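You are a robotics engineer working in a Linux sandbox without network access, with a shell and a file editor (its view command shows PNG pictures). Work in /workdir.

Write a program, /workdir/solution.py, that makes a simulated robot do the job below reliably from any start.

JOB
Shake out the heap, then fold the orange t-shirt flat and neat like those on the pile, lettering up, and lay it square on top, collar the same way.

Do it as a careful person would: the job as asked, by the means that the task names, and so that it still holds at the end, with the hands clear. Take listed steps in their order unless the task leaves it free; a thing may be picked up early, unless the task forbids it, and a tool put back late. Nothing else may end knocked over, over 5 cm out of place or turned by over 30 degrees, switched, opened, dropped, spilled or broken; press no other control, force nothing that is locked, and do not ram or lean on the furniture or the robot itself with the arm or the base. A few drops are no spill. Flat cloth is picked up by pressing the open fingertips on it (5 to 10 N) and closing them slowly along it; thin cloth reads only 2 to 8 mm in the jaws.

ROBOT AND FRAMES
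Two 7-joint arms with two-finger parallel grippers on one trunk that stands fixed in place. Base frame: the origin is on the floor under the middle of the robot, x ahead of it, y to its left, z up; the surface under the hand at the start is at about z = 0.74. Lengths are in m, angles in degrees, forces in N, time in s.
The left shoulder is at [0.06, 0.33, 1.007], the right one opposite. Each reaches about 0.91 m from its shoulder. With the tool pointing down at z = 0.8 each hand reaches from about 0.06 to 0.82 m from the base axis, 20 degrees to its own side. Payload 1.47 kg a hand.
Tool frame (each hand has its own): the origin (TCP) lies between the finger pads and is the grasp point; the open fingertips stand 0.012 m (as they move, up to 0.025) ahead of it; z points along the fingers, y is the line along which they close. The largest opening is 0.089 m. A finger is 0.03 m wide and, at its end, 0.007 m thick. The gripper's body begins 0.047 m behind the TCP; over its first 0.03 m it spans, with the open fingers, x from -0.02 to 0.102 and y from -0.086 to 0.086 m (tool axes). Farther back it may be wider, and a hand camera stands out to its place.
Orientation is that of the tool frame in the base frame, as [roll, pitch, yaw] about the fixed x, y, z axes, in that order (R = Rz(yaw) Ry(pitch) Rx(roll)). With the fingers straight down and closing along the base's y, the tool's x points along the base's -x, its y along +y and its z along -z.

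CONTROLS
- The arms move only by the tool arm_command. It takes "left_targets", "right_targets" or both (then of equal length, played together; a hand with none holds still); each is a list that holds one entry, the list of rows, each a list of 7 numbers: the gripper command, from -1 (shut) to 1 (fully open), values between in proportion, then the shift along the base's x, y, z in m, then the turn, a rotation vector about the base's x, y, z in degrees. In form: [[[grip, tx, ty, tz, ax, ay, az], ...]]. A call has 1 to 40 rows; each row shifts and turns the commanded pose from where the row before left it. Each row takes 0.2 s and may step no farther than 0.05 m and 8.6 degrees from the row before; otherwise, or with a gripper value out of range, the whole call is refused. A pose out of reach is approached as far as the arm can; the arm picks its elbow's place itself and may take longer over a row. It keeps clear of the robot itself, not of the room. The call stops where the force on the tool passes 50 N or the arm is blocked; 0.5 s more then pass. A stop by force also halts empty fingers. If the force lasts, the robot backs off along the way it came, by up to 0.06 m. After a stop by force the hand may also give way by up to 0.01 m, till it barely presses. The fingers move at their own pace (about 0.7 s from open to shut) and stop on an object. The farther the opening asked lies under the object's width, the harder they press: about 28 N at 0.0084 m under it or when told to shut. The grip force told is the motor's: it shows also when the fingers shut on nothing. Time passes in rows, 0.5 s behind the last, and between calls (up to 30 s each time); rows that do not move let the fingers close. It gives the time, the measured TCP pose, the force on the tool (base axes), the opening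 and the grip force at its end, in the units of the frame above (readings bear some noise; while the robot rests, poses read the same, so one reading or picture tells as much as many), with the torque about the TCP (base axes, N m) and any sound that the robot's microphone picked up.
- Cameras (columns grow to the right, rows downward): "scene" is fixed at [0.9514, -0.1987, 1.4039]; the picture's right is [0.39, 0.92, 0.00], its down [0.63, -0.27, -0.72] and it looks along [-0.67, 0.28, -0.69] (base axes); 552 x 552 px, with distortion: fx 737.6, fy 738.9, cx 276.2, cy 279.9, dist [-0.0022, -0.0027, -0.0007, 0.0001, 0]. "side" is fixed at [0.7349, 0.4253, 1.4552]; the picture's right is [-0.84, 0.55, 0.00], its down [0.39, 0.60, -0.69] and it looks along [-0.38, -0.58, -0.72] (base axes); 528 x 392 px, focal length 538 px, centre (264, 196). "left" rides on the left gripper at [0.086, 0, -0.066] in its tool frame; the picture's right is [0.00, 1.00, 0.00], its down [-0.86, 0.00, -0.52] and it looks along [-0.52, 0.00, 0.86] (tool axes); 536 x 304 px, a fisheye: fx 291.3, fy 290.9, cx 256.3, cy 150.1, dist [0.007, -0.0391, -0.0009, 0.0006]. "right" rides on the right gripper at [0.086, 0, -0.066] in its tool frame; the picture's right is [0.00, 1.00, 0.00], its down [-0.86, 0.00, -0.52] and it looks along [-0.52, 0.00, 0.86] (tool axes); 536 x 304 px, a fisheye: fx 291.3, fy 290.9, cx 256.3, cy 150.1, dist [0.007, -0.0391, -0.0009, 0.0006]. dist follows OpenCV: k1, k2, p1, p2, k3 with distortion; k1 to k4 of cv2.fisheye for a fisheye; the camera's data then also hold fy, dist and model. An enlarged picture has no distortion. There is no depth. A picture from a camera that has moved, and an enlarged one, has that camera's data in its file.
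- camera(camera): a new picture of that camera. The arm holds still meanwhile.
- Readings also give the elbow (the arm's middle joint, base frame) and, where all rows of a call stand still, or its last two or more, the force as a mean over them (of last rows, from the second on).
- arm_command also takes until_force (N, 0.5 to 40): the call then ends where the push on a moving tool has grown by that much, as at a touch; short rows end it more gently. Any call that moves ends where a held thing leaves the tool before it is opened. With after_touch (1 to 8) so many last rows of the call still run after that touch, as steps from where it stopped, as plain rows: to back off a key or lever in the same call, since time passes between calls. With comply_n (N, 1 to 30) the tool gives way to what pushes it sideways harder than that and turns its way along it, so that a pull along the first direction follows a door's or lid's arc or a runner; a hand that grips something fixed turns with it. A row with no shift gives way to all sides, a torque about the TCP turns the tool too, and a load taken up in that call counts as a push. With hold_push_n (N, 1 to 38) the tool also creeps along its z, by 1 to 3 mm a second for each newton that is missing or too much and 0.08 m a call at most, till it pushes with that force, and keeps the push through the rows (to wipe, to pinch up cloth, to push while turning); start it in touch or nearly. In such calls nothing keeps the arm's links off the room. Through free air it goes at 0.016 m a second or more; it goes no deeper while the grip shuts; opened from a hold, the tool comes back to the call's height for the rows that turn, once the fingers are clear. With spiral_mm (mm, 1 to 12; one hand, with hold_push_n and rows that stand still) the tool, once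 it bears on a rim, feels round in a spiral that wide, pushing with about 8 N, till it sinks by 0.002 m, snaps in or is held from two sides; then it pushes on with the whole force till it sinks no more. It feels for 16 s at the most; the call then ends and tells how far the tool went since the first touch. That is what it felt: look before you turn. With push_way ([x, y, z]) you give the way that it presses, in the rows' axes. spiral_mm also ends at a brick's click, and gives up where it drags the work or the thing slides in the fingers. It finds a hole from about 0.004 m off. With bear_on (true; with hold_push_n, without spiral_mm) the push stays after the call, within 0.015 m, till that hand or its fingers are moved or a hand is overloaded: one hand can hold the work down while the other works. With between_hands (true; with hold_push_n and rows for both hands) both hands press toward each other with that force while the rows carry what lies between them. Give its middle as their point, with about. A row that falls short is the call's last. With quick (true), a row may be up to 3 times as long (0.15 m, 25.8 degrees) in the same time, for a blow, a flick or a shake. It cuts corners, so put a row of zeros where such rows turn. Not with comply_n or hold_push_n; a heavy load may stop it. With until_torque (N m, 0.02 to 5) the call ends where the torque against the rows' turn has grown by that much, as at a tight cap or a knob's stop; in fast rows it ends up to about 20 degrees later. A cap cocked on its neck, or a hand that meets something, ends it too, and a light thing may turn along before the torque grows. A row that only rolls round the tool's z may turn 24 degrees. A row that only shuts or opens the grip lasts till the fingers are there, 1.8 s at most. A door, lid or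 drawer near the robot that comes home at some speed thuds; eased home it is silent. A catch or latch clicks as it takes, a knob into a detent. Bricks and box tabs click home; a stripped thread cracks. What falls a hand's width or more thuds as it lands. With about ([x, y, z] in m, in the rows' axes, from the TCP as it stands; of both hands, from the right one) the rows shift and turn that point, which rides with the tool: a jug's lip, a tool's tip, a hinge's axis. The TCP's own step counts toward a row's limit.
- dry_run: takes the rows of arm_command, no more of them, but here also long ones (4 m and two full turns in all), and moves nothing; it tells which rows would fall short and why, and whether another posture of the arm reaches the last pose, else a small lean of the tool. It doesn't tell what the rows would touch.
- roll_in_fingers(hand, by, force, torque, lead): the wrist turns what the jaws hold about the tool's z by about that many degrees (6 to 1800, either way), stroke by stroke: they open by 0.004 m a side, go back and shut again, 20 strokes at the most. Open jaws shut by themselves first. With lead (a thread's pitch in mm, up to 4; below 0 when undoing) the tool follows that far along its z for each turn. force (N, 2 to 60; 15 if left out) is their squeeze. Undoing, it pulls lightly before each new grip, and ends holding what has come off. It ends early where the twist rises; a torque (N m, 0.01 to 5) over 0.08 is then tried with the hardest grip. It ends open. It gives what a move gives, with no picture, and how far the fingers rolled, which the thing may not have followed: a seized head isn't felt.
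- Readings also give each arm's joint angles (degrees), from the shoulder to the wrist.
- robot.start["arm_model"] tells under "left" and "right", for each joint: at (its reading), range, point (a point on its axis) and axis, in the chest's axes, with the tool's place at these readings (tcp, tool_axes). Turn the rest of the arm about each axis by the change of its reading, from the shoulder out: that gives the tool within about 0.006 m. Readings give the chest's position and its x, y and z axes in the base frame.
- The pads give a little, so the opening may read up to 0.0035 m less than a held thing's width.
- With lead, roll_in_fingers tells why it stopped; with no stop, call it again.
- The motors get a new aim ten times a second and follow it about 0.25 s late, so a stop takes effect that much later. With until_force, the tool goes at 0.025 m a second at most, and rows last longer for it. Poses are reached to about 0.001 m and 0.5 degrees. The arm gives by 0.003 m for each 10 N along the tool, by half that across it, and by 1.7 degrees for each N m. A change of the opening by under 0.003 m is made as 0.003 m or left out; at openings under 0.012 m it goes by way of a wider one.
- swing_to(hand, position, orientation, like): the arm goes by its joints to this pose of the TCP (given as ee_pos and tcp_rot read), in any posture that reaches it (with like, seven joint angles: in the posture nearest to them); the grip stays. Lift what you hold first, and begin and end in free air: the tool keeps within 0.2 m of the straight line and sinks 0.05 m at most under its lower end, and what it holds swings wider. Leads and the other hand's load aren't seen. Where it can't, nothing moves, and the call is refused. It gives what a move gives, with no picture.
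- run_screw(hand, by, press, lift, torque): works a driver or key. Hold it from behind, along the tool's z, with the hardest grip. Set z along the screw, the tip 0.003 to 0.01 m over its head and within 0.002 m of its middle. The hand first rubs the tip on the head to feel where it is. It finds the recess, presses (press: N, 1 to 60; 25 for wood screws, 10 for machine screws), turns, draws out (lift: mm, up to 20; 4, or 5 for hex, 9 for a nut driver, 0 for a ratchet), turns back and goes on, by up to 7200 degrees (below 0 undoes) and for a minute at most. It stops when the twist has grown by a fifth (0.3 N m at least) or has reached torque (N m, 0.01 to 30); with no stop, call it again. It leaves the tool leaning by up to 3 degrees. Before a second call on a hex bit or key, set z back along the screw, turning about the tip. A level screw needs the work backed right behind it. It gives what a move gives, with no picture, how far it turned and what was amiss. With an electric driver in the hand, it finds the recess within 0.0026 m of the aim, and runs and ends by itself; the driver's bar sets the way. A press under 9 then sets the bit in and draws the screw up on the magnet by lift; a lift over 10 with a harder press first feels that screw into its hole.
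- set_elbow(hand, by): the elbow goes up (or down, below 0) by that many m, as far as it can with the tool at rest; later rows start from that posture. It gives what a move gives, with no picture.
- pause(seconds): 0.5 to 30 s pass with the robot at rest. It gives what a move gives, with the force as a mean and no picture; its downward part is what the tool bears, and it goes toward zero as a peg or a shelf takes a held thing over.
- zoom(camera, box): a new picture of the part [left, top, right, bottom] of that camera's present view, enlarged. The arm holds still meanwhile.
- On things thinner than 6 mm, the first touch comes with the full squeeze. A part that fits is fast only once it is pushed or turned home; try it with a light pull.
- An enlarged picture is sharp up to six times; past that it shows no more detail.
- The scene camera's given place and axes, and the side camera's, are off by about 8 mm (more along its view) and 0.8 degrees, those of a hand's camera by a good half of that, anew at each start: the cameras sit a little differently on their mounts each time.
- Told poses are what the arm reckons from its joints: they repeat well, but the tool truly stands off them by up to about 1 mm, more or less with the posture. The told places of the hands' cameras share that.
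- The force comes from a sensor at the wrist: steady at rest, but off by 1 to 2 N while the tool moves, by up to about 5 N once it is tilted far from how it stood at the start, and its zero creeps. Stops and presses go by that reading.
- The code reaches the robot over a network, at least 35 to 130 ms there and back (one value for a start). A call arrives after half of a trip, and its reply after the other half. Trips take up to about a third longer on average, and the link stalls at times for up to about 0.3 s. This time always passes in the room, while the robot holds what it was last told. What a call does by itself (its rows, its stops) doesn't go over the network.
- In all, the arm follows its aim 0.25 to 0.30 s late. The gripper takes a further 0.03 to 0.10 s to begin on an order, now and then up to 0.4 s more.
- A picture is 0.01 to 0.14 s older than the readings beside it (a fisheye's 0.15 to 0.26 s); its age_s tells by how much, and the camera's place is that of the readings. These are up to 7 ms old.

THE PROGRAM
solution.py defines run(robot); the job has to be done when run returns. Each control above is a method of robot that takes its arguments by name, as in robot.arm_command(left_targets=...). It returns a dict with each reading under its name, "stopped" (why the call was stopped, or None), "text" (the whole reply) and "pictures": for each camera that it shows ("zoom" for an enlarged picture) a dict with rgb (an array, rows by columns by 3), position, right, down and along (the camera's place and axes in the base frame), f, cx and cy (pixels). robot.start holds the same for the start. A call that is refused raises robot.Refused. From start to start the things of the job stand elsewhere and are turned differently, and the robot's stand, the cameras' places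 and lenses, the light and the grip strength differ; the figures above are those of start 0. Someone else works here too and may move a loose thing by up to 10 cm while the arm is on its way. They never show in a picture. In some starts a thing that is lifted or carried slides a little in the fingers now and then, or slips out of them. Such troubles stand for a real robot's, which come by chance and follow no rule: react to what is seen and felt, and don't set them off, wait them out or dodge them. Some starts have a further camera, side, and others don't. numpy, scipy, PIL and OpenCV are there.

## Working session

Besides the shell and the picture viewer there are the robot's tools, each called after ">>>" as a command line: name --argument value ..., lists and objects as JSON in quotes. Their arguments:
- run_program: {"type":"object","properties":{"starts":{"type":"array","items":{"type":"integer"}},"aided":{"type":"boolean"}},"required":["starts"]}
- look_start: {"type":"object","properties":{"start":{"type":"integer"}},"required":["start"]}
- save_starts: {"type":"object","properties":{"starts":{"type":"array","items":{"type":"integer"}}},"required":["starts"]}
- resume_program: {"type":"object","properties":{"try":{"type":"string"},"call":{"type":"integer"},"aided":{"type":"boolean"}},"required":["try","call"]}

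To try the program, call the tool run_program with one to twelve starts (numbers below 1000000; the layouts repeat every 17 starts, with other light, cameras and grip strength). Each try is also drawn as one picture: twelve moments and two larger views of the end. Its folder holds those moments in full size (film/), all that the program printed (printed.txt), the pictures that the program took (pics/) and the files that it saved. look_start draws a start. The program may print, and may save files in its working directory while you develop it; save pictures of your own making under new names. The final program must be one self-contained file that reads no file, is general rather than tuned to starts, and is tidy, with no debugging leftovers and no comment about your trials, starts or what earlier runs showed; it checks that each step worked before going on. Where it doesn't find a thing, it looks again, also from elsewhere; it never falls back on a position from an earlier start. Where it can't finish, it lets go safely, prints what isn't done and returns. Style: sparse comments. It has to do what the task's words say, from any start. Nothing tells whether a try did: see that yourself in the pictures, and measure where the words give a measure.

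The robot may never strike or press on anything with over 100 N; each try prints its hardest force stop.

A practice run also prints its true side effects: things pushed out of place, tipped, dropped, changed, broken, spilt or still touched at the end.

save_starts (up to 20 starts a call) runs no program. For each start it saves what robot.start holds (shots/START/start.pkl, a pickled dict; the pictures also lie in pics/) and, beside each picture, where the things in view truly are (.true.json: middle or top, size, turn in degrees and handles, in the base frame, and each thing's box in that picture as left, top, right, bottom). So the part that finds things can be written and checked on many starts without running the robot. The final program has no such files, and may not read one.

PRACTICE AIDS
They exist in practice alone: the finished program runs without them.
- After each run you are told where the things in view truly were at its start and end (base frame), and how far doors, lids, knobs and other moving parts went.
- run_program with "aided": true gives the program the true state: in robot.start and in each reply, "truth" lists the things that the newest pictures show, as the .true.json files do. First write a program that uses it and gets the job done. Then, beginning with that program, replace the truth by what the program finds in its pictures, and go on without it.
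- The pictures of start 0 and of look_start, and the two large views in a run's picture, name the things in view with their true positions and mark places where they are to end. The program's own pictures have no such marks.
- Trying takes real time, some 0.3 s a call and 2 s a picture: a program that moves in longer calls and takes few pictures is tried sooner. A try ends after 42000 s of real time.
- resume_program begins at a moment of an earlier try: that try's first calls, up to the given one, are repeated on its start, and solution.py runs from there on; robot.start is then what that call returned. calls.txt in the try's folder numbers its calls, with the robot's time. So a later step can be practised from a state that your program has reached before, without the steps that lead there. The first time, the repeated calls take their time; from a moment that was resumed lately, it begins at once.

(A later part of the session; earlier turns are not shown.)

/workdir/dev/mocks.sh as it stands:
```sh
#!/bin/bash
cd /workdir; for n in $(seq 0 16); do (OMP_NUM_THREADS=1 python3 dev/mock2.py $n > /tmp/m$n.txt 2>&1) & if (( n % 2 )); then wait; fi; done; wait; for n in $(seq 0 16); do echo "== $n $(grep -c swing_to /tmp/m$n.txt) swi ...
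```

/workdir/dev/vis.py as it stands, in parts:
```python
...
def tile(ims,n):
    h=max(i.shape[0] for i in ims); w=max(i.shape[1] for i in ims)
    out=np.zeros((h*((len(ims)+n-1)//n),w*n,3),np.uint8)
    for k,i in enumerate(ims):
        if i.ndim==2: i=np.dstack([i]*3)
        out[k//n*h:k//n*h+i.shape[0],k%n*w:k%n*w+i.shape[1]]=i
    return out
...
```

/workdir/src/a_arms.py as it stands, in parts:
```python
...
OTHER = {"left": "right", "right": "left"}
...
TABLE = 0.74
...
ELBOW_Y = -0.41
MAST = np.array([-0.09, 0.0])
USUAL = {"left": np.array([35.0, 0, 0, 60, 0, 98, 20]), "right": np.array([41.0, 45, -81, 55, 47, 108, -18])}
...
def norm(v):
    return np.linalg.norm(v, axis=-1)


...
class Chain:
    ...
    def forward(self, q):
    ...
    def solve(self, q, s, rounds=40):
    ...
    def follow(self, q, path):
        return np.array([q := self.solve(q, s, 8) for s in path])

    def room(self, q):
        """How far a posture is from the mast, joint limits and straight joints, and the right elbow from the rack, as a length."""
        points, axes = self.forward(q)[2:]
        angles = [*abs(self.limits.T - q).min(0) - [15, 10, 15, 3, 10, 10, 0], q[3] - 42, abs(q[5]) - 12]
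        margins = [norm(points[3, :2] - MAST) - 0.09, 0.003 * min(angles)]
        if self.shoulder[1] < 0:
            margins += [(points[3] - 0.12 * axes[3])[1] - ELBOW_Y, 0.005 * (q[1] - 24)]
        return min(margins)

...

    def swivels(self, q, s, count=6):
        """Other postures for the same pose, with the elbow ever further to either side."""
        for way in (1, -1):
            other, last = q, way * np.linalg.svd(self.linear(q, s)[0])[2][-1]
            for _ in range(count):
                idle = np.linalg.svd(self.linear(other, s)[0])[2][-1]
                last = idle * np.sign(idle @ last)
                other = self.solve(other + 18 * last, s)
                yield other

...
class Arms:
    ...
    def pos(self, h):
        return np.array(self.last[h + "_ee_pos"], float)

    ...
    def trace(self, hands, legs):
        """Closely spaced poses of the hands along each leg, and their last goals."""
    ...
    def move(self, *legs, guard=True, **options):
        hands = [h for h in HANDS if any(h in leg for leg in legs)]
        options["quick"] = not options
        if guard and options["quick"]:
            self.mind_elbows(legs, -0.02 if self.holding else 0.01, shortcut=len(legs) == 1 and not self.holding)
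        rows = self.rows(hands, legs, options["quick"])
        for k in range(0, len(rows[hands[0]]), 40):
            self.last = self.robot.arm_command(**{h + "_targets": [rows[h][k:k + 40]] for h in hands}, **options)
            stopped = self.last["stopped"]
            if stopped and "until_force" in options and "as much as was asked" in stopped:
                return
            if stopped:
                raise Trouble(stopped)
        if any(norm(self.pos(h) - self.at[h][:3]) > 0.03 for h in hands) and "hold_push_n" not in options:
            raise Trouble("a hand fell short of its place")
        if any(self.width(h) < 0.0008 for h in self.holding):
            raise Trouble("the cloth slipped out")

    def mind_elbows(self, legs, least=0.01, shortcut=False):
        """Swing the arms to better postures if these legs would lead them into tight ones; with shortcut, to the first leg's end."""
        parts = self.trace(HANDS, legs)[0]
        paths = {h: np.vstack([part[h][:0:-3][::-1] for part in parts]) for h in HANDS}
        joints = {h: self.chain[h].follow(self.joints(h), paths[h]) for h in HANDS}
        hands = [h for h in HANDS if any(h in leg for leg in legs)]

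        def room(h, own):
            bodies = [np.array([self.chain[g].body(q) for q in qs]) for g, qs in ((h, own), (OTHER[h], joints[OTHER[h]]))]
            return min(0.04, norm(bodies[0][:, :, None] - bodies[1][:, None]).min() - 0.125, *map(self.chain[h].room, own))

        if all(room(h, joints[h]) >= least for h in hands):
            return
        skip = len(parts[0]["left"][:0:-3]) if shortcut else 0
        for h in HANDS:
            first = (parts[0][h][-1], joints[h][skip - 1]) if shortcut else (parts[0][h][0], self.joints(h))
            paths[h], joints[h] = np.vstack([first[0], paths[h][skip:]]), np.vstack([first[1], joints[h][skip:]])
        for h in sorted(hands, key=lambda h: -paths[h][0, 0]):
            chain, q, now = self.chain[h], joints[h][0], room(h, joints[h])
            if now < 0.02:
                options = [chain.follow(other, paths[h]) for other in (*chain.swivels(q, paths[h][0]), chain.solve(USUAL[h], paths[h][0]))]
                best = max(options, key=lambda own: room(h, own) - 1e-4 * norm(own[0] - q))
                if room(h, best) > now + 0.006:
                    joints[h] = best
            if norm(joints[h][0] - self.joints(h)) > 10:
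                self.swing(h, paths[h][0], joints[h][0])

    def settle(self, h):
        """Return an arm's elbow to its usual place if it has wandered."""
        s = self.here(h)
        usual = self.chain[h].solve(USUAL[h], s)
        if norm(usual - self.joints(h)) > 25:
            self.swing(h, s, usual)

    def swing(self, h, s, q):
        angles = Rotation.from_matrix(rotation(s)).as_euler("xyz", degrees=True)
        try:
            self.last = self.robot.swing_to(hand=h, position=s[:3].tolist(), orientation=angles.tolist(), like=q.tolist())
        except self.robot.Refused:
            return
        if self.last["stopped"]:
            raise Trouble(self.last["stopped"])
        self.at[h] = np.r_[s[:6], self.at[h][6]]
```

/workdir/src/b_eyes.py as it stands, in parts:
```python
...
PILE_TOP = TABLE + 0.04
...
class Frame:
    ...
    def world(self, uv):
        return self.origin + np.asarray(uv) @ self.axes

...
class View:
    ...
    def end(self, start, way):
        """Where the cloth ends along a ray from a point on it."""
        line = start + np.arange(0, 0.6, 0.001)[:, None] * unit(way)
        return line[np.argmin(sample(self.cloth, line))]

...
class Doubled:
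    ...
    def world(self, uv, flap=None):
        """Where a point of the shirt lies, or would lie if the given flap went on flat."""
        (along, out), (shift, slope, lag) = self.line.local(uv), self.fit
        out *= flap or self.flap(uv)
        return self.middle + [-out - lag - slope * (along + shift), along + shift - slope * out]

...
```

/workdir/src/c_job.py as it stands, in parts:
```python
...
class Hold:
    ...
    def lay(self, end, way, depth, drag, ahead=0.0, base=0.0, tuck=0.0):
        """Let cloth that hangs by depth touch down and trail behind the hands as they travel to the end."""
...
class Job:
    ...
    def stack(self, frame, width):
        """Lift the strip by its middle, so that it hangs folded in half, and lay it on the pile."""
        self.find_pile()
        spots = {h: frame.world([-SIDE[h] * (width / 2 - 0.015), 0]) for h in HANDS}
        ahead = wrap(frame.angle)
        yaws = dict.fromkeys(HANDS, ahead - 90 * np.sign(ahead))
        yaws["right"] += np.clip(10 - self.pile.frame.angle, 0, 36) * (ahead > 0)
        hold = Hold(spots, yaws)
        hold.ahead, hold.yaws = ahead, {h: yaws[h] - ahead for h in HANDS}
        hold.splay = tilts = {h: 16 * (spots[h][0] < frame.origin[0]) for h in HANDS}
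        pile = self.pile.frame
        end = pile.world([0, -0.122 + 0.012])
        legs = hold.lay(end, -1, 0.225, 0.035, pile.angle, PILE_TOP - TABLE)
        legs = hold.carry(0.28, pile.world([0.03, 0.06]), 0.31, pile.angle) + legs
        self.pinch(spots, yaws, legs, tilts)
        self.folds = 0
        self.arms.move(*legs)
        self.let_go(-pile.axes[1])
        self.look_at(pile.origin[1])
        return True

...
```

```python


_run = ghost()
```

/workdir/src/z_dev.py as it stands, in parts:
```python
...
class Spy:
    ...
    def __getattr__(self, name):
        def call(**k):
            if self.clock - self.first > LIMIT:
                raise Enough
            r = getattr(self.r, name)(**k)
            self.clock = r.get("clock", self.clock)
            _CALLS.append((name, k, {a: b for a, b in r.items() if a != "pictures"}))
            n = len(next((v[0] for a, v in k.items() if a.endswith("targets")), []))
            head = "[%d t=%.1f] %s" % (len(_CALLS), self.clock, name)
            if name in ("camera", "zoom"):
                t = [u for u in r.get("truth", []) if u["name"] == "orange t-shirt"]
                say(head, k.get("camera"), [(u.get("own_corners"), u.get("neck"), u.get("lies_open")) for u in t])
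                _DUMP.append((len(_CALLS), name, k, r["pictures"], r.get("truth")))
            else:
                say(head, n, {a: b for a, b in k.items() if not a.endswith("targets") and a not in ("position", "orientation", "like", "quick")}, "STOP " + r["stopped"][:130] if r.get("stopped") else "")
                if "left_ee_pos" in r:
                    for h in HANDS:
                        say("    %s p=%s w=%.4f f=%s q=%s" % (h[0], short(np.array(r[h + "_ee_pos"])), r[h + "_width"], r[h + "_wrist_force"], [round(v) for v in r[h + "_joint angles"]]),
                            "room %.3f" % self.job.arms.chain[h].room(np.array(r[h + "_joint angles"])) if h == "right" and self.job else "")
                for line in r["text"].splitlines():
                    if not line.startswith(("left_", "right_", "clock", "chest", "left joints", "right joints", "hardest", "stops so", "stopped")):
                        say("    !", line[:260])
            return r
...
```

>>> run_program --starts '[0,1,2,4,5,6,8,9,10,11,12,14]' --aided true

```text
start 0: the program ran to its end; ended at 98 s after 44 calls; force stops 0; side effects: none; picture: runs/008_start0/film.png
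truly, at the start (base frame, m): orange t-shirt middle [0.559, 0.04, 0.775], its own corners (two of the hem, then the upper outer ends) [[0.64, 0.036, 0.742], [0.564, 0.017, 0.741], [0.542, 0.138, 0.741], [0.62, -0.033, 0.743]], the middle of its top edge [0.468, 0.093, 0.741], 17% lying open; folded orange t-shirt middle [0.516, 0.367, 0.771], turned -92.0 degrees; folded orange t-shirt middle [0.522, 0.367, 0.75], turned -93.0 degrees
truly, at the end (base frame, m): orange t-shirt middle [0.939, -0.156, 0.771], its own corners (two of the hem, then the upper outer ends) [[1.022, -0.16, 0.742], [0.924, -0.162, 0.743], [0.931, -0.089, 0.741], [0.862, -0.197, 0.741]], the middle of its top edge [0.857, -0.125, 0.742], 19% lying open

start 1: the program ran to its end; ended at 114 s after 49 calls; force stops 0; side effects: none; picture: runs/008_start1/film.png
truly, at the start (base frame, m): orange t-shirt middle [0.559, 0.04, 0.775], its own corners (two of the hem, then the upper outer ends) [[0.64, 0.035, 0.742], [0.564, 0.017, 0.741], [0.542, 0.138, 0.741], [0.62, -0.033, 0.743]], the middle of its top edge [0.468, 0.093, 0.741], 17% lying open; folded orange t-shirt middle [0.512, 0.411, 0.771], turned -84.0 degrees; folded orange t-shirt middle [0.522, 0.418, 0.75], turned -85.0 degrees
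truly, at the end (base frame, m): orange t-shirt middle [0.96, -0.134, 0.77], its own corners (two of the hem, then the upper outer ends) [[1.062, -0.111, 0.742], [0.997, -0.136, 0.741], [0.961, -0.062, 0.741], [0.871, -0.158, 0.749]], the middle of its top edge [0.878, -0.113, 0.742], 20% lying open

start 2: the program ran to its end; ended at 102 s after 44 calls; force stops 0; side effects: none; picture: runs/008_start2/film.png
truly, at the start (base frame, m): orange t-shirt middle [0.559, 0.04, 0.775], its own corners (two of the hem, then the upper outer ends) [[0.64, 0.035, 0.742], [0.564, 0.017, 0.741], [0.542, 0.138, 0.741], [0.62, -0.033, 0.743]], the middle of its top edge [0.468, 0.093, 0.741], 17% lying open
truly, at the end (base frame, m): orange t-shirt middle [0.937, -0.135, 0.775], its own corners (two of the hem, then the upper outer ends) [[0.926, -0.229, 0.742], [0.967, -0.058, 0.741], [0.927, -0.093, 0.741], [0.874, -0.168, 0.744]], the middle of its top edge [0.957, -0.156, 0.774], 16% lying open

start 4: the program ran to its end; ended at 78 s after 39 calls; force stops 0; side effects: none; picture: runs/008_start4/film.png
truly, at the start (base frame, m): orange t-shirt middle [0.559, 0.04, 0.775], its own corners (two of the hem, then the upper outer ends) [[0.64, 0.035, 0.742], [0.564, 0.017, 0.741], [0.542, 0.138, 0.741], [0.62, -0.033, 0.743]], the middle of its top edge [0.468, 0.093, 0.741], 17% lying open; folded orange t-shirt middle [0.494, 0.378, 0.771], turned -68.0 degrees; folded orange t-shirt middle [0.501, 0.383, 0.75], turned -69.0 degrees
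truly, at the end (base frame, m): orange t-shirt middle [0.954, -0.137, 0.773], its own corners (two of the hem, then the upper outer ends) [[1.052, -0.175, 0.742], [0.99, -0.166, 0.741], [0.947, -0.088, 0.741], [0.879, -0.214, 0.741]], the middle of its top edge [0.884, -0.117, 0.741], 17% lying open; folded orange t-shirt middle [0.494, 0.378, 0.771], turned -68.0 degrees; folded orange t-shirt middle [0.501, 0.383, 0.75], turned -69.0 degrees

start 5: the program ran to its end; ended at 83 s after 37 calls; force stops 0; side effects: none; picture: runs/008_start5/film.png
truly, at the start (base frame, m): orange t-shirt middle [0.559, 0.04, 0.775], its own corners (two of the hem, then the upper outer ends) [[0.64, 0.036, 0.742], [0.564, 0.017, 0.741], [0.542, 0.138, 0.741], [0.62, -0.033, 0.743]], the middle of its top edge [0.468, 0.093, 0.741], 17% lying open; folded orange t-shirt middle [0.504, 0.374, 0.771], turned -71.0 degrees; folded orange t-shirt middle [0.511, 0.382, 0.75], turned -73.0 degrees
truly, at the end (base frame, m): orange t-shirt middle [0.935, -0.144, 0.775], its own corners (two of the hem, then the upper outer ends) [[1.012, -0.112, 0.742], [0.986, -0.169, 0.742], [0.909, -0.123, 0.741], [0.98, -0.119, 0.79]], the middle of its top edge [0.981, -0.233, 0.753], 16% lying open

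start 6: the program ran to its end; ended at 104 s after 43 calls; force stops 0; side effects: none; picture: runs/008_start6/film.png
truly, at the start (base frame, m): orange t-shirt middle [0.527, 0.01, 0.775], its own corners (two of the hem, then the upper outer ends) [[0.446, 0.015, 0.742], [0.522, 0.033, 0.741], [0.544, -0.088, 0.741], [0.466, 0.083, 0.743]], the middle of its top edge [0.618, -0.043, 0.741], 17% lying open; folded orange t-shirt middle [0.451, 0.353, 0.771], turned -116.0 degrees; folded orange t-shirt middle [0.457, 0.356, 0.75], turned -117.0 degrees
truly, at the end (base frame, m): orange t-shirt middle [0.957, -0.134, 0.773], its own corners (two of the hem, then the upper outer ends) [[0.939, -0.122, 0.751], [0.937, -0.164, 0.762], [0.903, -0.168, 0.813], [0.945, -0.055, 0.741]], the middle of its top edge [0.928, -0.133, 0.748], 14% lying open

start 8: the program ran to its end; ended at 71 s after 39 calls; force stops 0; side effects: none; picture: runs/008_start8/film.png
truly, at the start (base frame, m): orange t-shirt middle [0.527, 0.01, 0.775], its own corners (two of the hem, then the upper outer ends) [[0.446, 0.015, 0.742], [0.522, 0.033, 0.741], [0.544, -0.088, 0.741], [0.466, 0.083, 0.743]], the middle of its top edge [0.618, -0.043, 0.741], 17% lying open; folded orange t-shirt middle [0.39, 0.35, 0.771], turned -93.0 degrees; folded orange t-shirt middle [0.396, 0.349, 0.75], turned -95.0 degrees
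truly, at the end (base frame, m): orange t-shirt middle [0.961, -0.128, 0.77], its own corners (two of the hem, then the upper outer ends) [[0.902, -0.162, 0.747], [0.943, -0.147, 0.753], [0.928, -0.161, 0.812], [0.926, -0.054, 0.741]], the middle of its top edge [0.939, -0.14, 0.741], 15% lying open

start 9: the program ran to its end; ended at 100 s after 43 calls; force stops 0; side effects: none; picture: runs/008_start9/film.png
truly, at the start (base frame, m): orange t-shirt middle [0.527, 0.01, 0.775], its own corners (two of the hem, then the upper outer ends) [[0.446, 0.015, 0.742], [0.522, 0.033, 0.741], [0.544, -0.088, 0.741], [0.466, 0.083, 0.743]], the middle of its top edge [0.618, -0.043, 0.741], 17% lying open; folded orange t-shirt middle [0.419, 0.319, 0.771], turned -105.0 degrees; folded orange t-shirt middle [0.426, 0.314, 0.75], turned -106.0 degrees
truly, at the end (base frame, m): orange t-shirt middle [0.951, -0.134, 0.772], its own corners (two of the hem, then the upper outer ends) [[0.945, -0.153, 0.751], [0.939, -0.154, 0.76], [0.886, -0.247, 0.756], [0.927, -0.048, 0.741]], the middle of its top edge [0.941, -0.102, 0.754], 15% lying open

start 10: the program ran to its end; ended at 91 s after 40 calls; force stops 0; side effects: none; picture: runs/008_start10/film.png
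truly, at the start (base frame, m): orange t-shirt middle [0.559, 0.04, 0.775], its own corners (two of the hem, then the upper outer ends) [[0.64, 0.035, 0.742], [0.564, 0.017, 0.741], [0.542, 0.138, 0.741], [0.62, -0.033, 0.743]], the middle of its top edge [0.468, 0.093, 0.741], 17% lying open; folded orange t-shirt middle [0.53, 0.368, 0.771], turned -96.0 degrees; folded orange t-shirt middle [0.536, 0.364, 0.75], turned -97.0 degrees
truly, at the end (base frame, m): orange t-shirt middle [0.931, -0.135, 0.769], its own corners (two of the hem, then the upper outer ends) [[0.977, -0.129, 0.741], [0.838, -0.077, 0.741], [0.918, -0.164, 0.741], [1.016, -0.116, 0.748]], the middle of its top edge [0.984, -0.179, 0.745], 19% lying open

start 11: the program ran to its end; ended at 95 s after 43 calls; force stops 0; side effects: none; picture: runs/008_start11/film.png
truly, at the start (base frame, m): orange t-shirt middle [0.527, 0.01, 0.775], its own corners (two of the hem, then the upper outer ends) [[0.446, 0.015, 0.742], [0.522, 0.033, 0.741], [0.544, -0.088, 0.741], [0.466, 0.083, 0.743]], the middle of its top edge [0.618, -0.043, 0.741], 17% lying open; folded orange t-shirt middle [0.435, 0.34, 0.771], turned -78.0 degrees; folded orange t-shirt middle [0.443, 0.349, 0.75], turned -79.0 degrees
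truly, at the end (base frame, m): orange t-shirt middle [0.955, -0.128, 0.773], its own corners (two of the hem, then the upper outer ends) [[0.945, -0.115, 0.752], [0.945, -0.153, 0.767], [0.854, -0.22, 0.753], [0.942, -0.056, 0.741]], the middle of its top edge [0.941, -0.122, 0.745], 16% lying open

start 12: the program ran to its end; ended at 106 s after 45 calls; force stops 0; side effects: none; picture: runs/008_start12/film.png
truly, at the start (base frame, m): orange t-shirt middle [0.559, 0.04, 0.775], its own corners (two of the hem, then the upper outer ends) [[0.64, 0.035, 0.742], [0.564, 0.017, 0.741], [0.542, 0.138, 0.741], [0.62, -0.033, 0.743]], the middle of its top edge [0.468, 0.093, 0.741], 17% lying open; folded orange t-shirt middle [0.456, 0.394, 0.771], turned -95.0 degrees; folded orange t-shirt middle [0.462, 0.391, 0.75], turned -96.0 degrees
truly, at the end (base frame, m): orange t-shirt middle [0.941, -0.132, 0.777], its own corners (two of the hem, then the upper outer ends) [[1.045, -0.146, 0.742], [0.974, -0.156, 0.741], [0.902, -0.091, 0.741], [0.878, -0.195, 0.741]], the middle of its top edge [0.877, -0.129, 0.742], 16% lying open

start 14: the program ran to its end; ended at 97 s after 43 calls; force stops 0; side effects: none; picture: runs/008_start14/film.png
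truly, at the start (base frame, m): orange t-shirt middle [0.527, 0.01, 0.775], its own corners (two of the hem, then the upper outer ends) [[0.446, 0.015, 0.742], [0.522, 0.033, 0.741], [0.544, -0.088, 0.741], [0.466, 0.083, 0.743]], the middle of its top edge [0.618, -0.043, 0.741], 17% lying open; folded orange t-shirt middle [0.428, 0.335, 0.771], turned -94.0 degrees; folded orange t-shirt middle [0.434, 0.333, 0.75], turned -95.0 degrees
truly, at the end (base frame, m): orange t-shirt middle [0.955, -0.129, 0.767], its own corners (two of the hem, then the upper outer ends) [[0.912, -0.162, 0.742], [0.94, -0.147, 0.762], [0.864, -0.241, 0.752], [0.92, -0.033, 0.742]], the middle of its top edge [0.943, -0.113, 0.752], 19% lying open
```

```bash
cd /workdir; cat > dev/brief2.sh <<'E'
#!/bin/bash
cd /workdir; for d in $(ls -d runs/$1_start* | sort -t t -k3 -n); do f=$d/log.txt; echo "== $d $(grep -c swing_to $f) swings"; grep -E -B3 '^    !|TROUBLE|STOP' $f | grep -E '^\[|^    !|TROUBLE' | cut -c1-200; grep -A40 Traceback $f | tail -5 | cut -c1-200; done
E
chmod +x dev/brief2.sh; dev/brief2.sh 008; for n in 1 4 6; do echo "=== $n"; sed -n '/^> stack/,$p' runs/008_start$n/log.txt | grep -A3 -E 'hold_push|arm_command 2[0-9]|^> pinch' | grep -v -E 'swing|^--' | cut -c1-130; done
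```

```text
== runs/008_start0 10 swings
== runs/008_start1 16 swings
== runs/008_start2 11 swings
== runs/008_start4 8 swings
[22 t=46.4] arm_command 8 {} 
    ! left hand out of reach, approached as far as the arm can: row 5 (row 5: the arm would meet the other arm; short by 0.061 m and 1.0 degrees)
TROUBLE in pinch : a hand fell short of its place
[35 t=71.5] arm_command 40 {} 
    ! right hand out of reach, approached as far as the arm can: row 16 (row 16: the arm is stretched; short by 0.006 m and 0.0 degrees)
[36 t=73.8] arm_command 4 {} 
TROUBLE in stack : a hand fell short of its place
== runs/008_start5 8 swings
[34 t=75.2] swing_to 0 {'hand': 'right'} 
[35 t=77.7] swing_to 0 {'hand': 'left'} STOP stopped (right hand): the arm was blocked; the commanded pose is now the measured one
    ! the right wrist leant on something, up to 31 N
TROUBLE in pinch : stopped (right hand): the arm was blocked; the commanded pose is now the measured one
[36 t=79.2] pause 0 {'seconds': 0.8} 
    ! the right wrist leant on something, up to 5 N
== runs/008_start6 9 swings
== runs/008_start8 10 swings
[21 t=34.1] swing_to 0 {'hand': 'right'} 
[22 t=36.3] swing_to 0 {'hand': 'left'} STOP stopped (right hand): the arm was blocked; the commanded pose is now the measured one
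    ! the right wrist leant on something, up to 29 N
TROUBLE in pinch : stopped (right hand): the arm was blocked; the commanded pose is now the measured one
[23 t=37.7] pause 0 {'seconds': 0.8} 
    ! the right wrist leant on something, up to 5 N
== runs/008_start9 10 swings
== runs/008_start10 6 swings
== runs/008_start11 9 swings
== runs/008_start12 12 swings
== runs/008_start14 10 swings
=== 1
> pinch {'left': [0.647, 0.023], 'right': [0.467, 0.013]} {'left': 3.066, 'right': 3.066}
    l p=[0.647, 0.022, 0.853] w=0.0889 f=[0.0, 0.0, 0.1] q=[1, 54, 44, 69, -36, 71, 48] 
    r p=[0.641, -0.3, 1.119] w=0.0889 f=[0.3, -0.2, -0.2] q=[38, 43, -76, 54, 44, 107, -17] room 0.036
[25 t=55.5] arm_command 6 {'hold_push_n': 7} 
    l p=[0.648, 0.022, 0.763] w=0.0000 f=[0.1, 1.1, 7.2] q=[3, 60, 40, 71, -40, 62, 50] 
    r p=[0.474, 0.014, 0.768] w=0.0000 f=[-0.9, -0.3, 6.4] q=[114, 99, -91, 118, 99, 79, -6] room -0.000
[27 t=64.2] arm_command 27 {} 
    l p=[0.387, 0.489, 0.815] w=0.0000 f=[0.0, 0.1, 0.2] q=[-53, -4, 27, 150, 4, 34, 68] 
    r p=[0.413, 0.302, 0.819] w=0.0000 f=[0.5, -0.1, -0.3] q=[94, 84, -87, 65, 98, 84, -69] room 0.068
[28 t=66.9] arm_command 6 {} 
> pinch {'left': [0.443, -0.006], 'right': [0.623, 0.004]} {'left': 3.015, 'right': 4.885}
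    l p=[0.439, 0.411, 1.349] w=0.0889 f=[-1.1, 0.0, 1.4] q=[32, -27, -27, 83, -14, 92, 1] 
    r p=[0.623, 0.004, 0.854] w=0.0889 f=[0.8, -0.2, -0.4] q=[28, 43, 4, 74, -3, 63, 27] room 0.092
[41 t=93.0] arm_command 6 {'hold_push_n': 7} 
    l p=[0.452, -0.005, 0.766] w=0.0000 f=[-1.4, 1.3, 6.4] q=[39, 23, 2, 127, -33, 22, 74] 
    r p=[0.624, 0.002, 0.764] w=0.0000 f=[-1.3, -4.6, 8.0] q=[28, 50, 3, 77, -3, 53, 28] room 0.101
[42 t=101.0] arm_command 28 {} 
    l p=[0.385, 0.492, 0.817] w=0.0000 f=[-0.3, -0.1, 0.0] q=[32, 0, -65, 144, 22, 45, -131] 
    r p=[0.41, 0.308, 0.816] w=0.0000 f=[0.2, -0.5, -0.1] q=[62, 58, -2, 56, 2, 59, 141] room 0.041
[43 t=103.0] arm_command 6 {} 
=== 4
> pinch {'left': [0.443, -0.033], 'right': [0.623, -0.024]} {'left': 3.01, 'right': 3.01}
    l p=[0.441, 0.379, 1.35] w=0.0889 f=[-0.8, 0.2, 0.0] q=[20, -24, -17, 84, -8, 91, 1] 
    r p=[0.623, -0.025, 0.853] w=0.0889 f=[0.1, 0.2, -0.8] q=[68, 62, -68, 75, 57, 79, -2] room 0.100
> pinch {'left': [0.647, -0.005], 'right': [0.467, -0.015]} {'left': 3.035, 'right': 3.035}
    l p=[0.647, -0.004, 0.853] w=0.0889 f=[-0.2, 0.2, -0.4] q=[11, 53, 34, 63, -28, 71, 45] 
    r p=[0.64, -0.3, 1.12] w=0.0889 f=[0.0, -0.1, -0.2] q=[39, 43, -76, 54, 43, 107, -17] room 0.037
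[33 t=65.4] arm_command 6 {'hold_push_n': 7} 
    l p=[0.647, -0.004, 0.764] w=0.0000 f=[-1.3, 3.3, 6.6] q=[11, 60, 31, 67, -31, 61, 47] 
    r p=[0.474, -0.015, 0.768] w=0.0000 f=[-0.8, 0.0, 6.1] q=[115, 98, -90, 122, 100, 78, -10] room -0.004
=== 6
> pinch {'left': [0.443, -0.075], 'right': [0.623, -0.066]} {'left': 3.01, 'right': 38.953}
    l p=[0.44, 0.352, 1.35] w=0.0888 f=[0.2, -0.1, 0.1] q=[27, -26, -18, 85, -12, 91, 6] 
    r p=[0.623, -0.066, 0.853] w=0.0888 f=[0.2, 0.1, 0.1] q=[21, 36, 6, 86, -4, 58, -11] room 0.053
[23 t=47.6] arm_command 6 {'hold_push_n': 7} 
    l p=[0.45, -0.075, 0.767] w=0.0000 f=[0.1, 1.4, 6.1] q=[41, 30, 8, 115, -35, 29, 80] 
    r p=[0.623, -0.065, 0.765] w=0.0000 f=[-2.4, 0.1, 6.1] q=[21, 44, 5, 88, -5, 48, -11] room 0.063
[25 t=56.4] arm_command 24 {} 
    l p=[0.394, 0.492, 0.816] w=0.0000 f=[-0.2, 0.2, -0.2] q=[19, 8, -49, 136, 19, 53, -160] 
    r p=[0.312, 0.323, 0.821] w=0.0000 f=[0.1, 0.3, 0.0] q=[57, 59, 24, 56, -22, 68, 158] room 0.041
[26 t=59.2] arm_command 6 {} 
> pinch {'left': [0.647, -0.044], 'right': [0.467, -0.054]} {'left': 3.011, 'right': 3.011}
[37 t=79.9] arm_command 9 {} 
    l p=[0.649, -0.043, 0.77] w=0.0452 f=[0.3, 0.0, -0.2] q=[31, 59, 3, 60, -4, 60, 38] 
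    r p=[0.472, -0.053, 0.772] w=0.0452 f=[0.8, -0.2, 0.4] q=[110, 59, -73, 128, 78, 43, -14] room 0.039
[38 t=92.1] arm_command 6 {'hold_push_n': 7} 
    l p=[0.65, -0.043, 0.764] w=0.0000 f=[0.1, 1.5, 7.2] q=[31, 59, 3, 60, -4, 59, 38] 
    r p=[0.474, -0.053, 0.767] w=0.0000 f=[0.5, -0.9, 6.7] q=[109, 59, -72, 127, 78, 43, -14] room 0.042
[39 t=98.0] arm_command 22 {} 
    l p=[0.39, 0.481, 0.814] w=0.0000 f=[0.5, -0.2, 0.1] q=[-1, -4, -24, 150, -2, 34, 41] 
    r p=[0.31, 0.312, 0.816] w=0.0000 f=[0.1, 0.4, -0.4] q=[110, 62, -60, 83, 63, 54, -27] room 0.028
[40 t=100.6] arm_command 6 {} 
```

```bash
cd /workdir; for n in 4 5 8; do echo "=== $n"; grep -B12 -A3 -E 'TROUBLE' runs/008_start$n/log.txt | grep -E '^\[|^    [lr!]|^> pinch' | cut -c1-150; done; ls runs/008_start8/film
```

```text
=== 4
    l p=[0.441, 0.38, 1.35] w=0.0889 f=[-0.7, 0.0, -0.3] q=[20, -24, -17, 84, -8, 90, 1] 
    r p=[0.64, -0.3, 1.12] w=0.0889 f=[0.1, 0.1, 0.1] q=[40, 43, -76, 55, 43, 106, -17] room 0.040
[20 t=41.0] zoom left [([[1.052, -0.175, 0.742], [0.99, -0.166, 0.741], [0.947, -0.088, 0.741], [0.879, -0.214, 0.741]], [0.884, -0.117, 0.741], 0.17)
> pinch {'left': [0.443, -0.033], 'right': [0.623, -0.024]} {'left': 3.01, 'right': 3.01}
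[21 t=43.4] swing_to 0 {'hand': 'right'} 
    l p=[0.441, 0.379, 1.35] w=0.0889 f=[-0.8, 0.2, 0.0] q=[20, -24, -17, 84, -8, 91, 1] 
    r p=[0.623, -0.025, 0.853] w=0.0889 f=[0.1, 0.2, -0.8] q=[68, 62, -68, 75, 57, 79, -2] room 0.100
[22 t=46.4] arm_command 8 {} 
    l p=[0.446, 0.073, 0.98] w=0.0452 f=[-0.4, -0.1, -0.6] q=[23, -12, 14, 132, -13, 45, 48] 
    r p=[0.624, -0.024, 0.854] w=0.0445 f=[-0.1, 0.0, 0.2] q=[68, 62, -68, 76, 57, 78, -2] room 0.103
    ! left hand out of reach, approached as far as the arm can: row 5 (row 5: the arm would meet the other arm; short by 0.061 m and 1.0 degrees)
[23 t=47.8] pause 0 {'seconds': 0.8} 
    l p=[0.446, 0.073, 0.98] w=0.0452 f=[-0.8, 0.0, -0.3] q=[23, -12, 14, 132, -13, 45, 48] 
    l p=[0.647, -0.004, 0.764] w=0.0000 f=[-1.3, 3.3, 6.6] q=[11, 60, 31, 67, -31, 61, 47] 
    r p=[0.474, -0.015, 0.768] w=0.0000 f=[-0.8, 0.0, 6.1] q=[115, 98, -90, 122, 100, 78, -10] room -0.004
[34 t=67.5] swing_to 0 {'hand': 'right'} 
    l p=[0.647, -0.004, 0.764] w=0.0000 f=[-1.4, 3.5, 7.0] q=[11, 60, 31, 67, -31, 61, 47] 
    r p=[0.474, -0.015, 0.768] w=0.0000 f=[0.0, 0.3, 0.3] q=[115, 104, -93, 122, 103, 84, -9] room 0.002
[35 t=71.5] arm_command 40 {} 
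    l p=[0.594, 0.521, 1.052] w=0.0000 f=[-0.2, 0.6, 0.3] q=[-32, 18, 15, 80, -4, 82, 95] 
    r p=[0.661, 0.344, 1.056] w=0.0000 f=[1.9, 0.8, -0.6] q=[60, 84, -86, 23, 140, 26, -111] room -0.057
    ! right hand out of reach, approached as far as the arm can: row 16 (row 16: the arm is stretched; short by 0.006 m and 0.0 degrees)
[36 t=73.8] arm_command 4 {} 
    l p=[0.517, 0.489, 1.004] w=0.0000 f=[-0.2, 0.5, -0.2] q=[-33, 1, 14, 109, 0, 69, 93] 
    r p=[0.585, 0.313, 1.008] w=0.0000 f=[2.0, 1.3, -0.9] q=[92, 73, -78, 74, 140, 40, -132] room 0.075
[37 t=75.1] pause 0 {'seconds': 0.8} 
    l p=[0.517, 0.489, 1.004] w=0.0000 f=[-0.4, 0.5, -0.4] q=[-33, 1, 14, 109, 0, 69, 93] 
=== 5
    l p=[0.439, 0.372, 1.351] w=0.0888 f=[-0.2, -0.1, 0.6] q=[19, -24, -16, 84, -8, 91, 1] 
    r p=[0.639, -0.302, 1.119] w=0.0888 f=[0.3, 0.2, 0.0] q=[39, 43, -76, 55, 43, 107, -17] room 0.039
[33 t=71.3] zoom left [([[1.012, -0.112, 0.742], [0.986, -0.169, 0.742], [0.909, -0.123, 0.741], [0.98, -0.119, 0.79]], [0.981, -0.233, 0.753], 0.16)]
> pinch {'left': [0.443, -0.035], 'right': [0.623, -0.026]} {'left': 2.999, 'right': 2.999}
[34 t=75.2] swing_to 0 {'hand': 'right'} 
    l p=[0.439, 0.372, 1.351] w=0.0888 f=[-0.3, 0.3, 0.4] q=[19, -24, -16, 84, -8, 91, 1] 
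    r p=[0.622, -0.026, 0.854] w=0.0888 f=[0.1, -0.1, 0.0] q=[28, 39, 1, 80, -1, 61, 26] room 0.077
[35 t=77.7] swing_to 0 {'hand': 'left'} STOP stopped (right hand): the arm was blocked; the commanded pose is now the measured one
    l p=[0.548, 0.074, 1.02] w=0.0884 f=[0.4, 1.1, 3.4] q=[25, 4, 8, 109, -21, 54, 48] 
    r p=[0.622, -0.035, 0.85] w=0.0888 f=[-2.6, -4.2, -2.8] q=[27, 40, 1, 80, -1, 61, 26] room 0.078
    ! the right wrist leant on something, up to 31 N
[36 t=79.2] pause 0 {'seconds': 0.8} 
    l p=[0.545, 0.073, 1.007] w=0.0888 f=[-0.2, 0.0, 0.4] q=[25, 4, 9, 110, -22, 55, 49] 
=== 8
    l p=[0.439, 0.348, 1.35] w=0.0888 f=[-0.7, -0.1, -0.6] q=[29, -26, -18, 85, -13, 90, 7] 
    r p=[0.64, -0.3, 1.12] w=0.0888 f=[0.1, -0.2, 0.0] q=[39, 43, -76, 55, 43, 107, -17] room 0.039
[20 t=31.0] zoom left [([[0.902, -0.162, 0.747], [0.943, -0.147, 0.753], [0.928, -0.161, 0.812], [0.926, -0.054, 0.741]], [0.939, -0.14, 0.741], 0.15)
> pinch {'left': [0.443, -0.056], 'right': [0.623, -0.046]} {'left': 3.066, 'right': 17.58}
[21 t=34.1] swing_to 0 {'hand': 'right'} 
    l p=[0.44, 0.347, 1.35] w=0.0888 f=[-0.8, 0.4, -0.5] q=[29, -26, -18, 85, -13, 90, 7] 
    r p=[0.623, -0.046, 0.853] w=0.0888 f=[0.3, -0.1, -0.2] q=[25, 38, 3, 83, -2, 60, 10] room 0.068
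[22 t=36.3] swing_to 0 {'hand': 'left'} STOP stopped (right hand): the arm was blocked; the commanded pose is now the measured one
    l p=[0.445, -0.029, 1.008] w=0.0888 f=[-2.9, 1.3, -2.5] q=[41, 4, 11, 110, -27, 61, 52] 
    r p=[0.623, -0.05, 0.848] w=0.0883 f=[0.7, -0.8, -3.1] q=[24, 38, 2, 83, -2, 60, 10] room 0.067
    ! the right wrist leant on something, up to 29 N
[23 t=37.7] pause 0 {'seconds': 0.8} 
    l p=[0.45, -0.029, 1.023] w=0.0888 f=[-0.5, 0.2, -0.7] q=[40, 3, 11, 109, -26, 62, 51] 
00_0s.png
01_5s.png
02_11s.png
03_18s.png
04_26s.png
05_31s.png
06_42s.png
07_49s.png
08_56s.png
09_62s.png
10_67s.png
11_71s.png
```

```bash
cd /workdir; python3 - <<'E'
s=open('src/a_arms.py').read()
old=s[s.index('    def room(self, q):'):s.index('    def swivels(self')]
new='''    def margins(self, q):
        """How far a posture is from the mast, joint limits and straight joints, and the right elbow from the rack, as lengths."""
        points, axes = self.forward(q)[2:]
        angles = np.r_[abs(self.limits.T - q).min(0) - [15, 10, 15, 3, 10, 10, 0], max(q[3] - 42, 0), abs(q[5]) - 10]
        rack = [(points[3] - 0.12 * axes[3])[1] - ELBOW_Y, 0.003 * (q[1] - 22)] if self.shoulder[1] < 0 else []
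        return np.r_[norm(points[3, :2] - MAST) - 0.08, 0.003 * angles, rack]

    def body(self, q):
        """Eight points along the forearm, then three along the hand."""
        tcp, frame, points = self.forward(q)[:3]
        return np.vstack([np.linspace(points[3], points[5], 8), tcp - np.outer([0.1, 0.17, 0.25], frame[:, 2])])

'''
s=s.replace(old,new)
old=s[s.index('    def mind_elbows(self'):s.index('    def settle(self')]
new='''    def gap(self, joints):
        """The least room left between the two arms in a series of postures."""
        left, right = (np.array([self.chain[h].body(q) for q in joints[h]]) for h in HANDS)
        apart = norm(left[:, :, None] - right[:, None])
        return min(apart[:, :, :8].min() - 0.125, apart.min() - 0.09)

    def mind_elbows(self, legs, shortcut=False):
        """Swing the arms to better postures if these legs would lead them into tight ones; with shortcut, to the first leg's end."""
        parts = self.trace(HANDS, legs)[0]
        paths = {h: np.vstack([parts[0][h][:1]] + [part[h][:0:-3][::-1] for part in parts]) for h in HANDS}
        joints = {h: self.chain[h].follow(self.joints(h), paths[h]) for h in HANDS}
        for h in sorted((h for h in HANDS if h in legs[0]), key=lambda h: -parts[0][h][-1, 0]):
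            chain, q = self.chain[h], self.joints(h)

            def cost(own):
                margins = np.r_[np.min([chain.margins(r) for r in own], axis=0), self.gap({**joints, h: own})]
                return norm(np.maximum(0.025 - margins, 0)) + 2e-5 * norm(own[0] - q)

            now = cost(joints[h])
            if now < (0.045 if self.holding else 0.022) or h in self.holding and self.pos(h)[2] < TABLE + 0.15:
                continue
            options = []
            for k in {0, shortcut * len(parts[0][h][:0:-3])}:
                for other in (*chain.swivels(joints[h][k], paths[h][k]), chain.solve(USUAL[h], paths[h][k])):
                    if self.gap({h: np.linspace(q, other, 8), OTHER[h]: [self.joints(OTHER[h])]}) > 0.09:
                        own = np.vstack([np.tile(other, (k, 1)), chain.follow(other, paths[h][k:])])
                        options.append((cost(own), k, own))
            best, k, own = min(options, key=lambda option: option[0], default=(now, 0, None))
            if best < now - 0.005 and self.swing(h, paths[h][k], own[0]):
                joints[h] = own

'''
s=s.replace(old,new)
s=s.replace("self.mind_elbows(legs, -0.02 if self.holding else 0.01, shortcut=len(legs) == 1 and not self.holding)","self.mind_elbows(legs, len(legs) == 1 and not self.holding)")
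s=s.replace('''        except self.robot.Refused:
            return
''','''        except self.robot.Refused:
            return False
''')
s=s.replace('''        self.at[h] = np.r_[s[:6], self.at[h][6]]
''','''        self.at[h] = np.r_[s[:6], self.at[h][6]]
        return True
''')
s=s.replace("def swivels(self, q, s, count=6):","def swivels(self, q, s):").replace("for _ in range(count):","for _ in range(6):").replace("other + 18 * last","other + 21 * last")
s=s.replace("if h in legs[0])","if any(h in leg for leg in legs))")
open('src/a_arms.py','w').write(s)
s=open('src/c_job.py').read()
s=s.replace('''        legs = hold.lay(end, -1, 0.225, 0.035, pile.angle, PILE_TOP - TABLE)
''','''        spare = 0.885 - norm(pile.world([hold.span / 2, 0.115]) - self.arms.chain["right"].shoulder[:2])
        legs = hold.lay(end, -1, 0.225, np.clip(spare, 0, 0.035), pile.angle, PILE_TOP - TABLE)
''')
open('src/c_job.py','w').write(s)
s=open('src/z_dev.py').read()
s=s.replace('''self.job.arms.chain[h].room(np.array(r[h + "_joint angles"])) if h == "right" and self.job else "")''','''self.job.arms.chain[h].margins(np.array(r[h + "_joint angles"])).min() + (" gap %.3f" % self.job.arms.gap({g: [np.array(r[g + "_joint angles"])] for g in HANDS}) if h == "right" else "") if self.job else "")''')
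s=s.replace('''"room %.3f" % self.job.arms.chain[h].margins(np.array(r[h + "_joint angles"])).min() + (''','''("room %.3f" % self.job.arms.chain[h].margins(np.array(r[h + "_joint angles"])).min()) + (''')
open('src/z_dev.py','w').write(s)
E
dev/build.sh z_dev.py y_ghost.py v_ghost.py; dev/mocks.sh; for n in 1 4 8; do sed -n '/^> stack/,$p' /tmp/m$n.txt | sed -n '/^> pinch/,$p' | cut -c1-150; done
```

```text
== 0 7 swings [81 t=135.3] zoom left [] cpu 12.175015211105347
== 1 5 swings [79 t=131.9] zoom left [] cpu 10.712447166442871
== 2 4 swings [72 t=120.4] zoom left [] cpu 11.56749939918518
[70 t=118.9] arm_command 8 {} 
    ! ELBOW row 7 [ 0.24 -0.43  1.26] [ 0.23 -0.31  1.25] [ 8. 26. -8. 57.  3. 97.  1.]
== 3 3 swings [71 t=119.5] zoom left [] cpu 10.073688745498657
== 4 6 swings [80 t=133.4] zoom left [] cpu 9.981661081314087
== 5 6 swings [80 t=133.4] zoom left [] cpu 7.371901750564575
== 6 5 swings [69 t=120.9] zoom left [] cpu 9.032941102981567
== 7 3 swings [71 t=118.1] zoom left [] cpu 8.24265456199646
[67 t=112.8] arm_command 23 {} 
    ! ELBOW row 0 [-0.02 -0.07  1.18] [-0.02 -0.05  1.06] [116.  80. -94. 127.  84.  72. -14.]
== 8 7 swings [81 t=134.7] zoom left [] cpu 9.328920841217041
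== 9 4 swings [78 t=130.6] zoom left [] cpu 6.962849140167236
== 10 5 swings [73 t=122.3] zoom left [] cpu 10.392049074172974
== 11 4 swings [72 t=120.2] zoom left [] cpu 11.391143083572388
== 12 6 swings [76 t=131.6] zoom left [] cpu 10.367887735366821
== 13 5 swings [75 t=129.9] zoom left [] cpu 9.328129529953003
== 14 6 swings [70 t=121.6] zoom left [] cpu 12.655687808990479
== 15 4 swings [72 t=120.0] zoom left [] cpu 9.860768556594849
== 16 6 swings [80 t=133.4] zoom left [] cpu 11.835612773895264
> pinch {'left': [0.647, 0.018], 'right': [0.467, 0.009]} {'left': 3.053, 'right': 3.053}
[74 t=120.9] arm_command 9 {} 
    l p=[0.647, 0.018, 0.768] w=0.0450 f=[0, 0, 0] q=[31, 52, -4, 73, 4, 55, 29] room 0.092
    r p=[0.472, 0.009, 0.771] w=0.0450 f=[0, 0, 0] q=[109, 62, -71, 120, 74, 45, -5] room 0.045 gap 0.045
[75 t=122.7] arm_command 6 {'hold_push_n': 7} 
    l p=[0.647, 0.018, 0.768] w=0.0040 f=[0, 0, 0] q=[31, 52, -4, 73, 4, 55, 29] room 0.092
    r p=[0.472, 0.009, 0.771] w=0.0040 f=[0, 0, 0] q=[109, 62, -71, 120, 74, 45, -5] room 0.045 gap 0.045
[76 t=128.1] arm_command 24 {} 
    l p=[0.378, 0.476, 0.82] w=0.0040 f=[0, 0, 0] q=[8, -9, -33, 152, -8, 35, 80] room 0.075
    r p=[0.404, 0.29, 0.819] w=0.0040 f=[0, 0, 0] q=[88, 61, -51, 71, 63, 62, -69] room 0.088 gap 0.125
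[77 t=129.9] arm_command 6 {} 
    l p=[0.338, 0.47, 0.93] w=0.0500 f=[0, 0, 0] q=[2, -33, -26, 150, -16, 61, 85] room 0.084
    r p=[0.365, 0.284, 0.929] w=0.0500 f=[0, 0, 0] q=[96, 49, -58, 75, 56, 69, -63] room 0.082 gap 0.125
[78 t=131.9] arm_command 7 {} 
    l p=[0.44, 0.402, 1.35] w=0.0890 f=[0, 0, 0] q=[37, -28, -28, 83, -17, 92, 4] room 0.123
    r p=[0.64, -0.3, 1.12] w=0.0890 f=[0, 0, 0] q=[39, 43, -77, 55, 44, 107, -17] room 0.038 gap 0.551
[79 t=131.9] zoom left []
  = stack True
cpu 10.712447166442871
> pinch {'left': [0.443, -0.037], 'right': [0.623, -0.027]} {'left': 3.055, 'right': 3.055}
[72 t=117.2] swing_to 0 {'hand': 'right'} 
    l p=[0.44, 0.375, 1.35] w=0.0890 f=[0, 0, 0] q=[36, -27, -24, 84, -16, 92, 7] room 0.126
    r p=[0.623, -0.027, 0.853] w=0.0890 f=[0, 0, 0] q=[18, 40, 14, 80, -10, 61, 31] room 0.055 gap 0.458
[73 t=119.4] arm_command 8 {} 
    l p=[0.448, -0.037, 0.771] w=0.0450 f=[0, 0, 0] q=[46, 25, 0, 123, -29, 24, 74] room 0.043
    r p=[0.623, -0.027, 0.768] w=0.0450 f=[0, 0, 0] q=[19, 47, 12, 82, -12, 52, 32] room 0.067 gap 0.014
[74 t=121.2] arm_command 6 {'hold_push_n': 7} 
    l p=[0.448, -0.037, 0.771] w=0.0040 f=[0, 0, 0] q=[46, 25, 0, 123, -29, 24, 74] room 0.043
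    r p=[0.623, -0.027, 0.768] w=0.0040 f=[0, 0, 0] q=[19, 47, 12, 82, -12, 52, 32] room 0.067 gap 0.014
[75 t=126.8] arm_command 25 {} 
    l p=[0.347, 0.421, 0.819] w=0.0040 f=[0, 0, 0] q=[26, -27, -58, 162, -11, 35, -86] room 0.048
    r p=[0.421, 0.248, 0.82] w=0.0040 f=[0, 0, 0] q=[55, 52, 6, 63, -5, 64, 127] room 0.064 gap 0.125
[76 t=128.6] arm_command 6 {} 
    l p=[0.31, 0.405, 0.929] w=0.0500 f=[0, 0, 0] q=[11, -51, -37, 159, -14, 64, -76] room 0.057
    r p=[0.384, 0.233, 0.93] w=0.0500 f=[0, 0, 0] q=[56, 39, 7, 69, -4, 73, 129] room 0.050 gap 0.125
[77 t=130.1] swing_to 0 {'hand': 'right'} 
    l p=[0.31, 0.405, 0.929] w=0.0500 f=[0, 0, 0] q=[11, -51, -37, 159, -14, 64, -76] room 0.057
    r p=[0.384, 0.233, 0.93] w=0.0500 f=[0, 0, 0] q=[97, 63, -78, 65, 61, 92, 101] room 0.069 gap 0.125
[78 t=131.9] arm_command 6 {} 
    l p=[0.44, 0.375, 1.35] w=0.0890 f=[0, 0, 0] q=[1, -23, -6, 84, 0, 90, -5] room 0.127
    r p=[0.64, -0.3, 1.12] w=0.0890 f=[0, 0, 0] q=[38, 40, -70, 55, 39, 105, -15] room 0.040 gap 0.509
[79 t=133.4] swing_to 0 {'hand': 'left'} 
    l p=[0.44, 0.375, 1.35] w=0.0890 f=[0, 0, 0] q=[23, -25, -18, 84, -10, 91, 2] room 0.127
    r p=[0.64, -0.3, 1.12] w=0.0890 f=[0, 0, 0] q=[38, 40, -70, 55, 39, 105, -15] room 0.040 gap 0.528
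[80 t=133.4] zoom left []
  = stack True
cpu 9.981661081314087
> pinch {'left': [0.443, -0.065], 'right': [0.623, -0.056]} {'left': 2.999, 'right': 16.093}
[72 t=117.2] swing_to 0 {'hand': 'right'} 
    l p=[0.44, 0.343, 1.35] w=0.0890 f=[0, 0, 0] q=[42, -28, -23, 84, -19, 93, 12] room 0.126
    r p=[0.623, -0.056, 0.853] w=0.0890 f=[0, 0, 0] q=[16, 37, 14, 84, -10, 59, 15] room 0.045 gap 0.451
[73 t=119.4] arm_command 8 {} 
    l p=[0.448, -0.065, 0.771] w=0.0450 f=[0, 0, 0] q=[51, 28, -4, 118, -25, 26, 73] room 0.048
    r p=[0.623, -0.056, 0.768] w=0.0450 f=[0, 0, 0] q=[16, 45, 12, 87, -11, 50, 17] room 0.052 gap 0.010
[74 t=121.2] arm_command 6 {'hold_push_n': 7} 
    l p=[0.448, -0.065, 0.771] w=0.0040 f=[0, 0, 0] q=[51, 28, -4, 118, -25, 26, 73] room 0.048
    r p=[0.623, -0.056, 0.768] w=0.0040 f=[0, 0, 0] q=[16, 45, 12, 87, -11, 50, 17] room 0.052 gap 0.010
[75 t=126.8] arm_command 25 {} 
    l p=[0.289, 0.446, 0.819] w=0.0040 f=[0, 0, 0] q=[27, -44, -70, 160, -35, 55, -101] room 0.053
    r p=[0.279, 0.259, 0.82] w=0.0040 f=[0, 0, 0] q=[65, 40, 6, 85, -5, 55, 153] room 0.053 gap 0.125
[76 t=128.6] arm_command 6 {} 
    l p=[0.249, 0.448, 0.929] w=0.0500 f=[0, 0, 0] q=[13, -61, -48, 155, -26, 82, -101] room 0.069
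    r p=[0.239, 0.261, 0.93] w=0.0500 f=[0, 0, 0] q=[67, 31, 8, 81, -4, 68, 156] room 0.027 gap 0.125
[77 t=130.1] swing_to 0 {'hand': 'right'} 
    l p=[0.249, 0.448, 0.929] w=0.0500 f=[0, 0, 0] q=[13, -61, -48, 155, -26, 82, -101] room 0.069
    r p=[0.64, -0.3, 1.12] w=0.0500 f=[0, 0, 0] q=[30, 32, -48, 57, 23, 100, -9] room 0.030 gap 0.647
[78 t=131.7] arm_command 5 {} 
    l p=[0.44, 0.343, 1.35] w=0.0890 f=[0, 0, 0] q=[0, -24, -2, 85, 0, 90, -2] room 0.128
    r p=[0.64, -0.3, 1.12] w=0.0890 f=[0, 0, 0] q=[30, 32, -48, 57, 23, 100, -9] room 0.030 gap 0.512
[79 t=133.2] swing_to 0 {'hand': 'left'} 
    l p=[0.44, 0.343, 1.35] w=0.0890 f=[0, 0, 0] q=[24, -25, -15, 85, -11, 91, 6] room 0.128
    r p=[0.64, -0.3, 1.12] w=0.0890 f=[0, 0, 0] q=[30, 32, -48, 57, 23, 100, -9] room 0.030 gap 0.512
[80 t=134.7] swing_to 0 {'hand': 'right'} 
    l p=[0.44, 0.343, 1.35] w=0.0890 f=[0, 0, 0] q=[24, -25, -15, 85, -11, 91, 6] room 0.128
    r p=[0.64, -0.3, 1.12] w=0.0890 f=[0, 0, 0] q=[40, 45, -81, 54, 47, 108, -18] room 0.037 gap 0.491
[81 t=134.7] zoom left []
  = stack True
cpu 9.328920841217041
```

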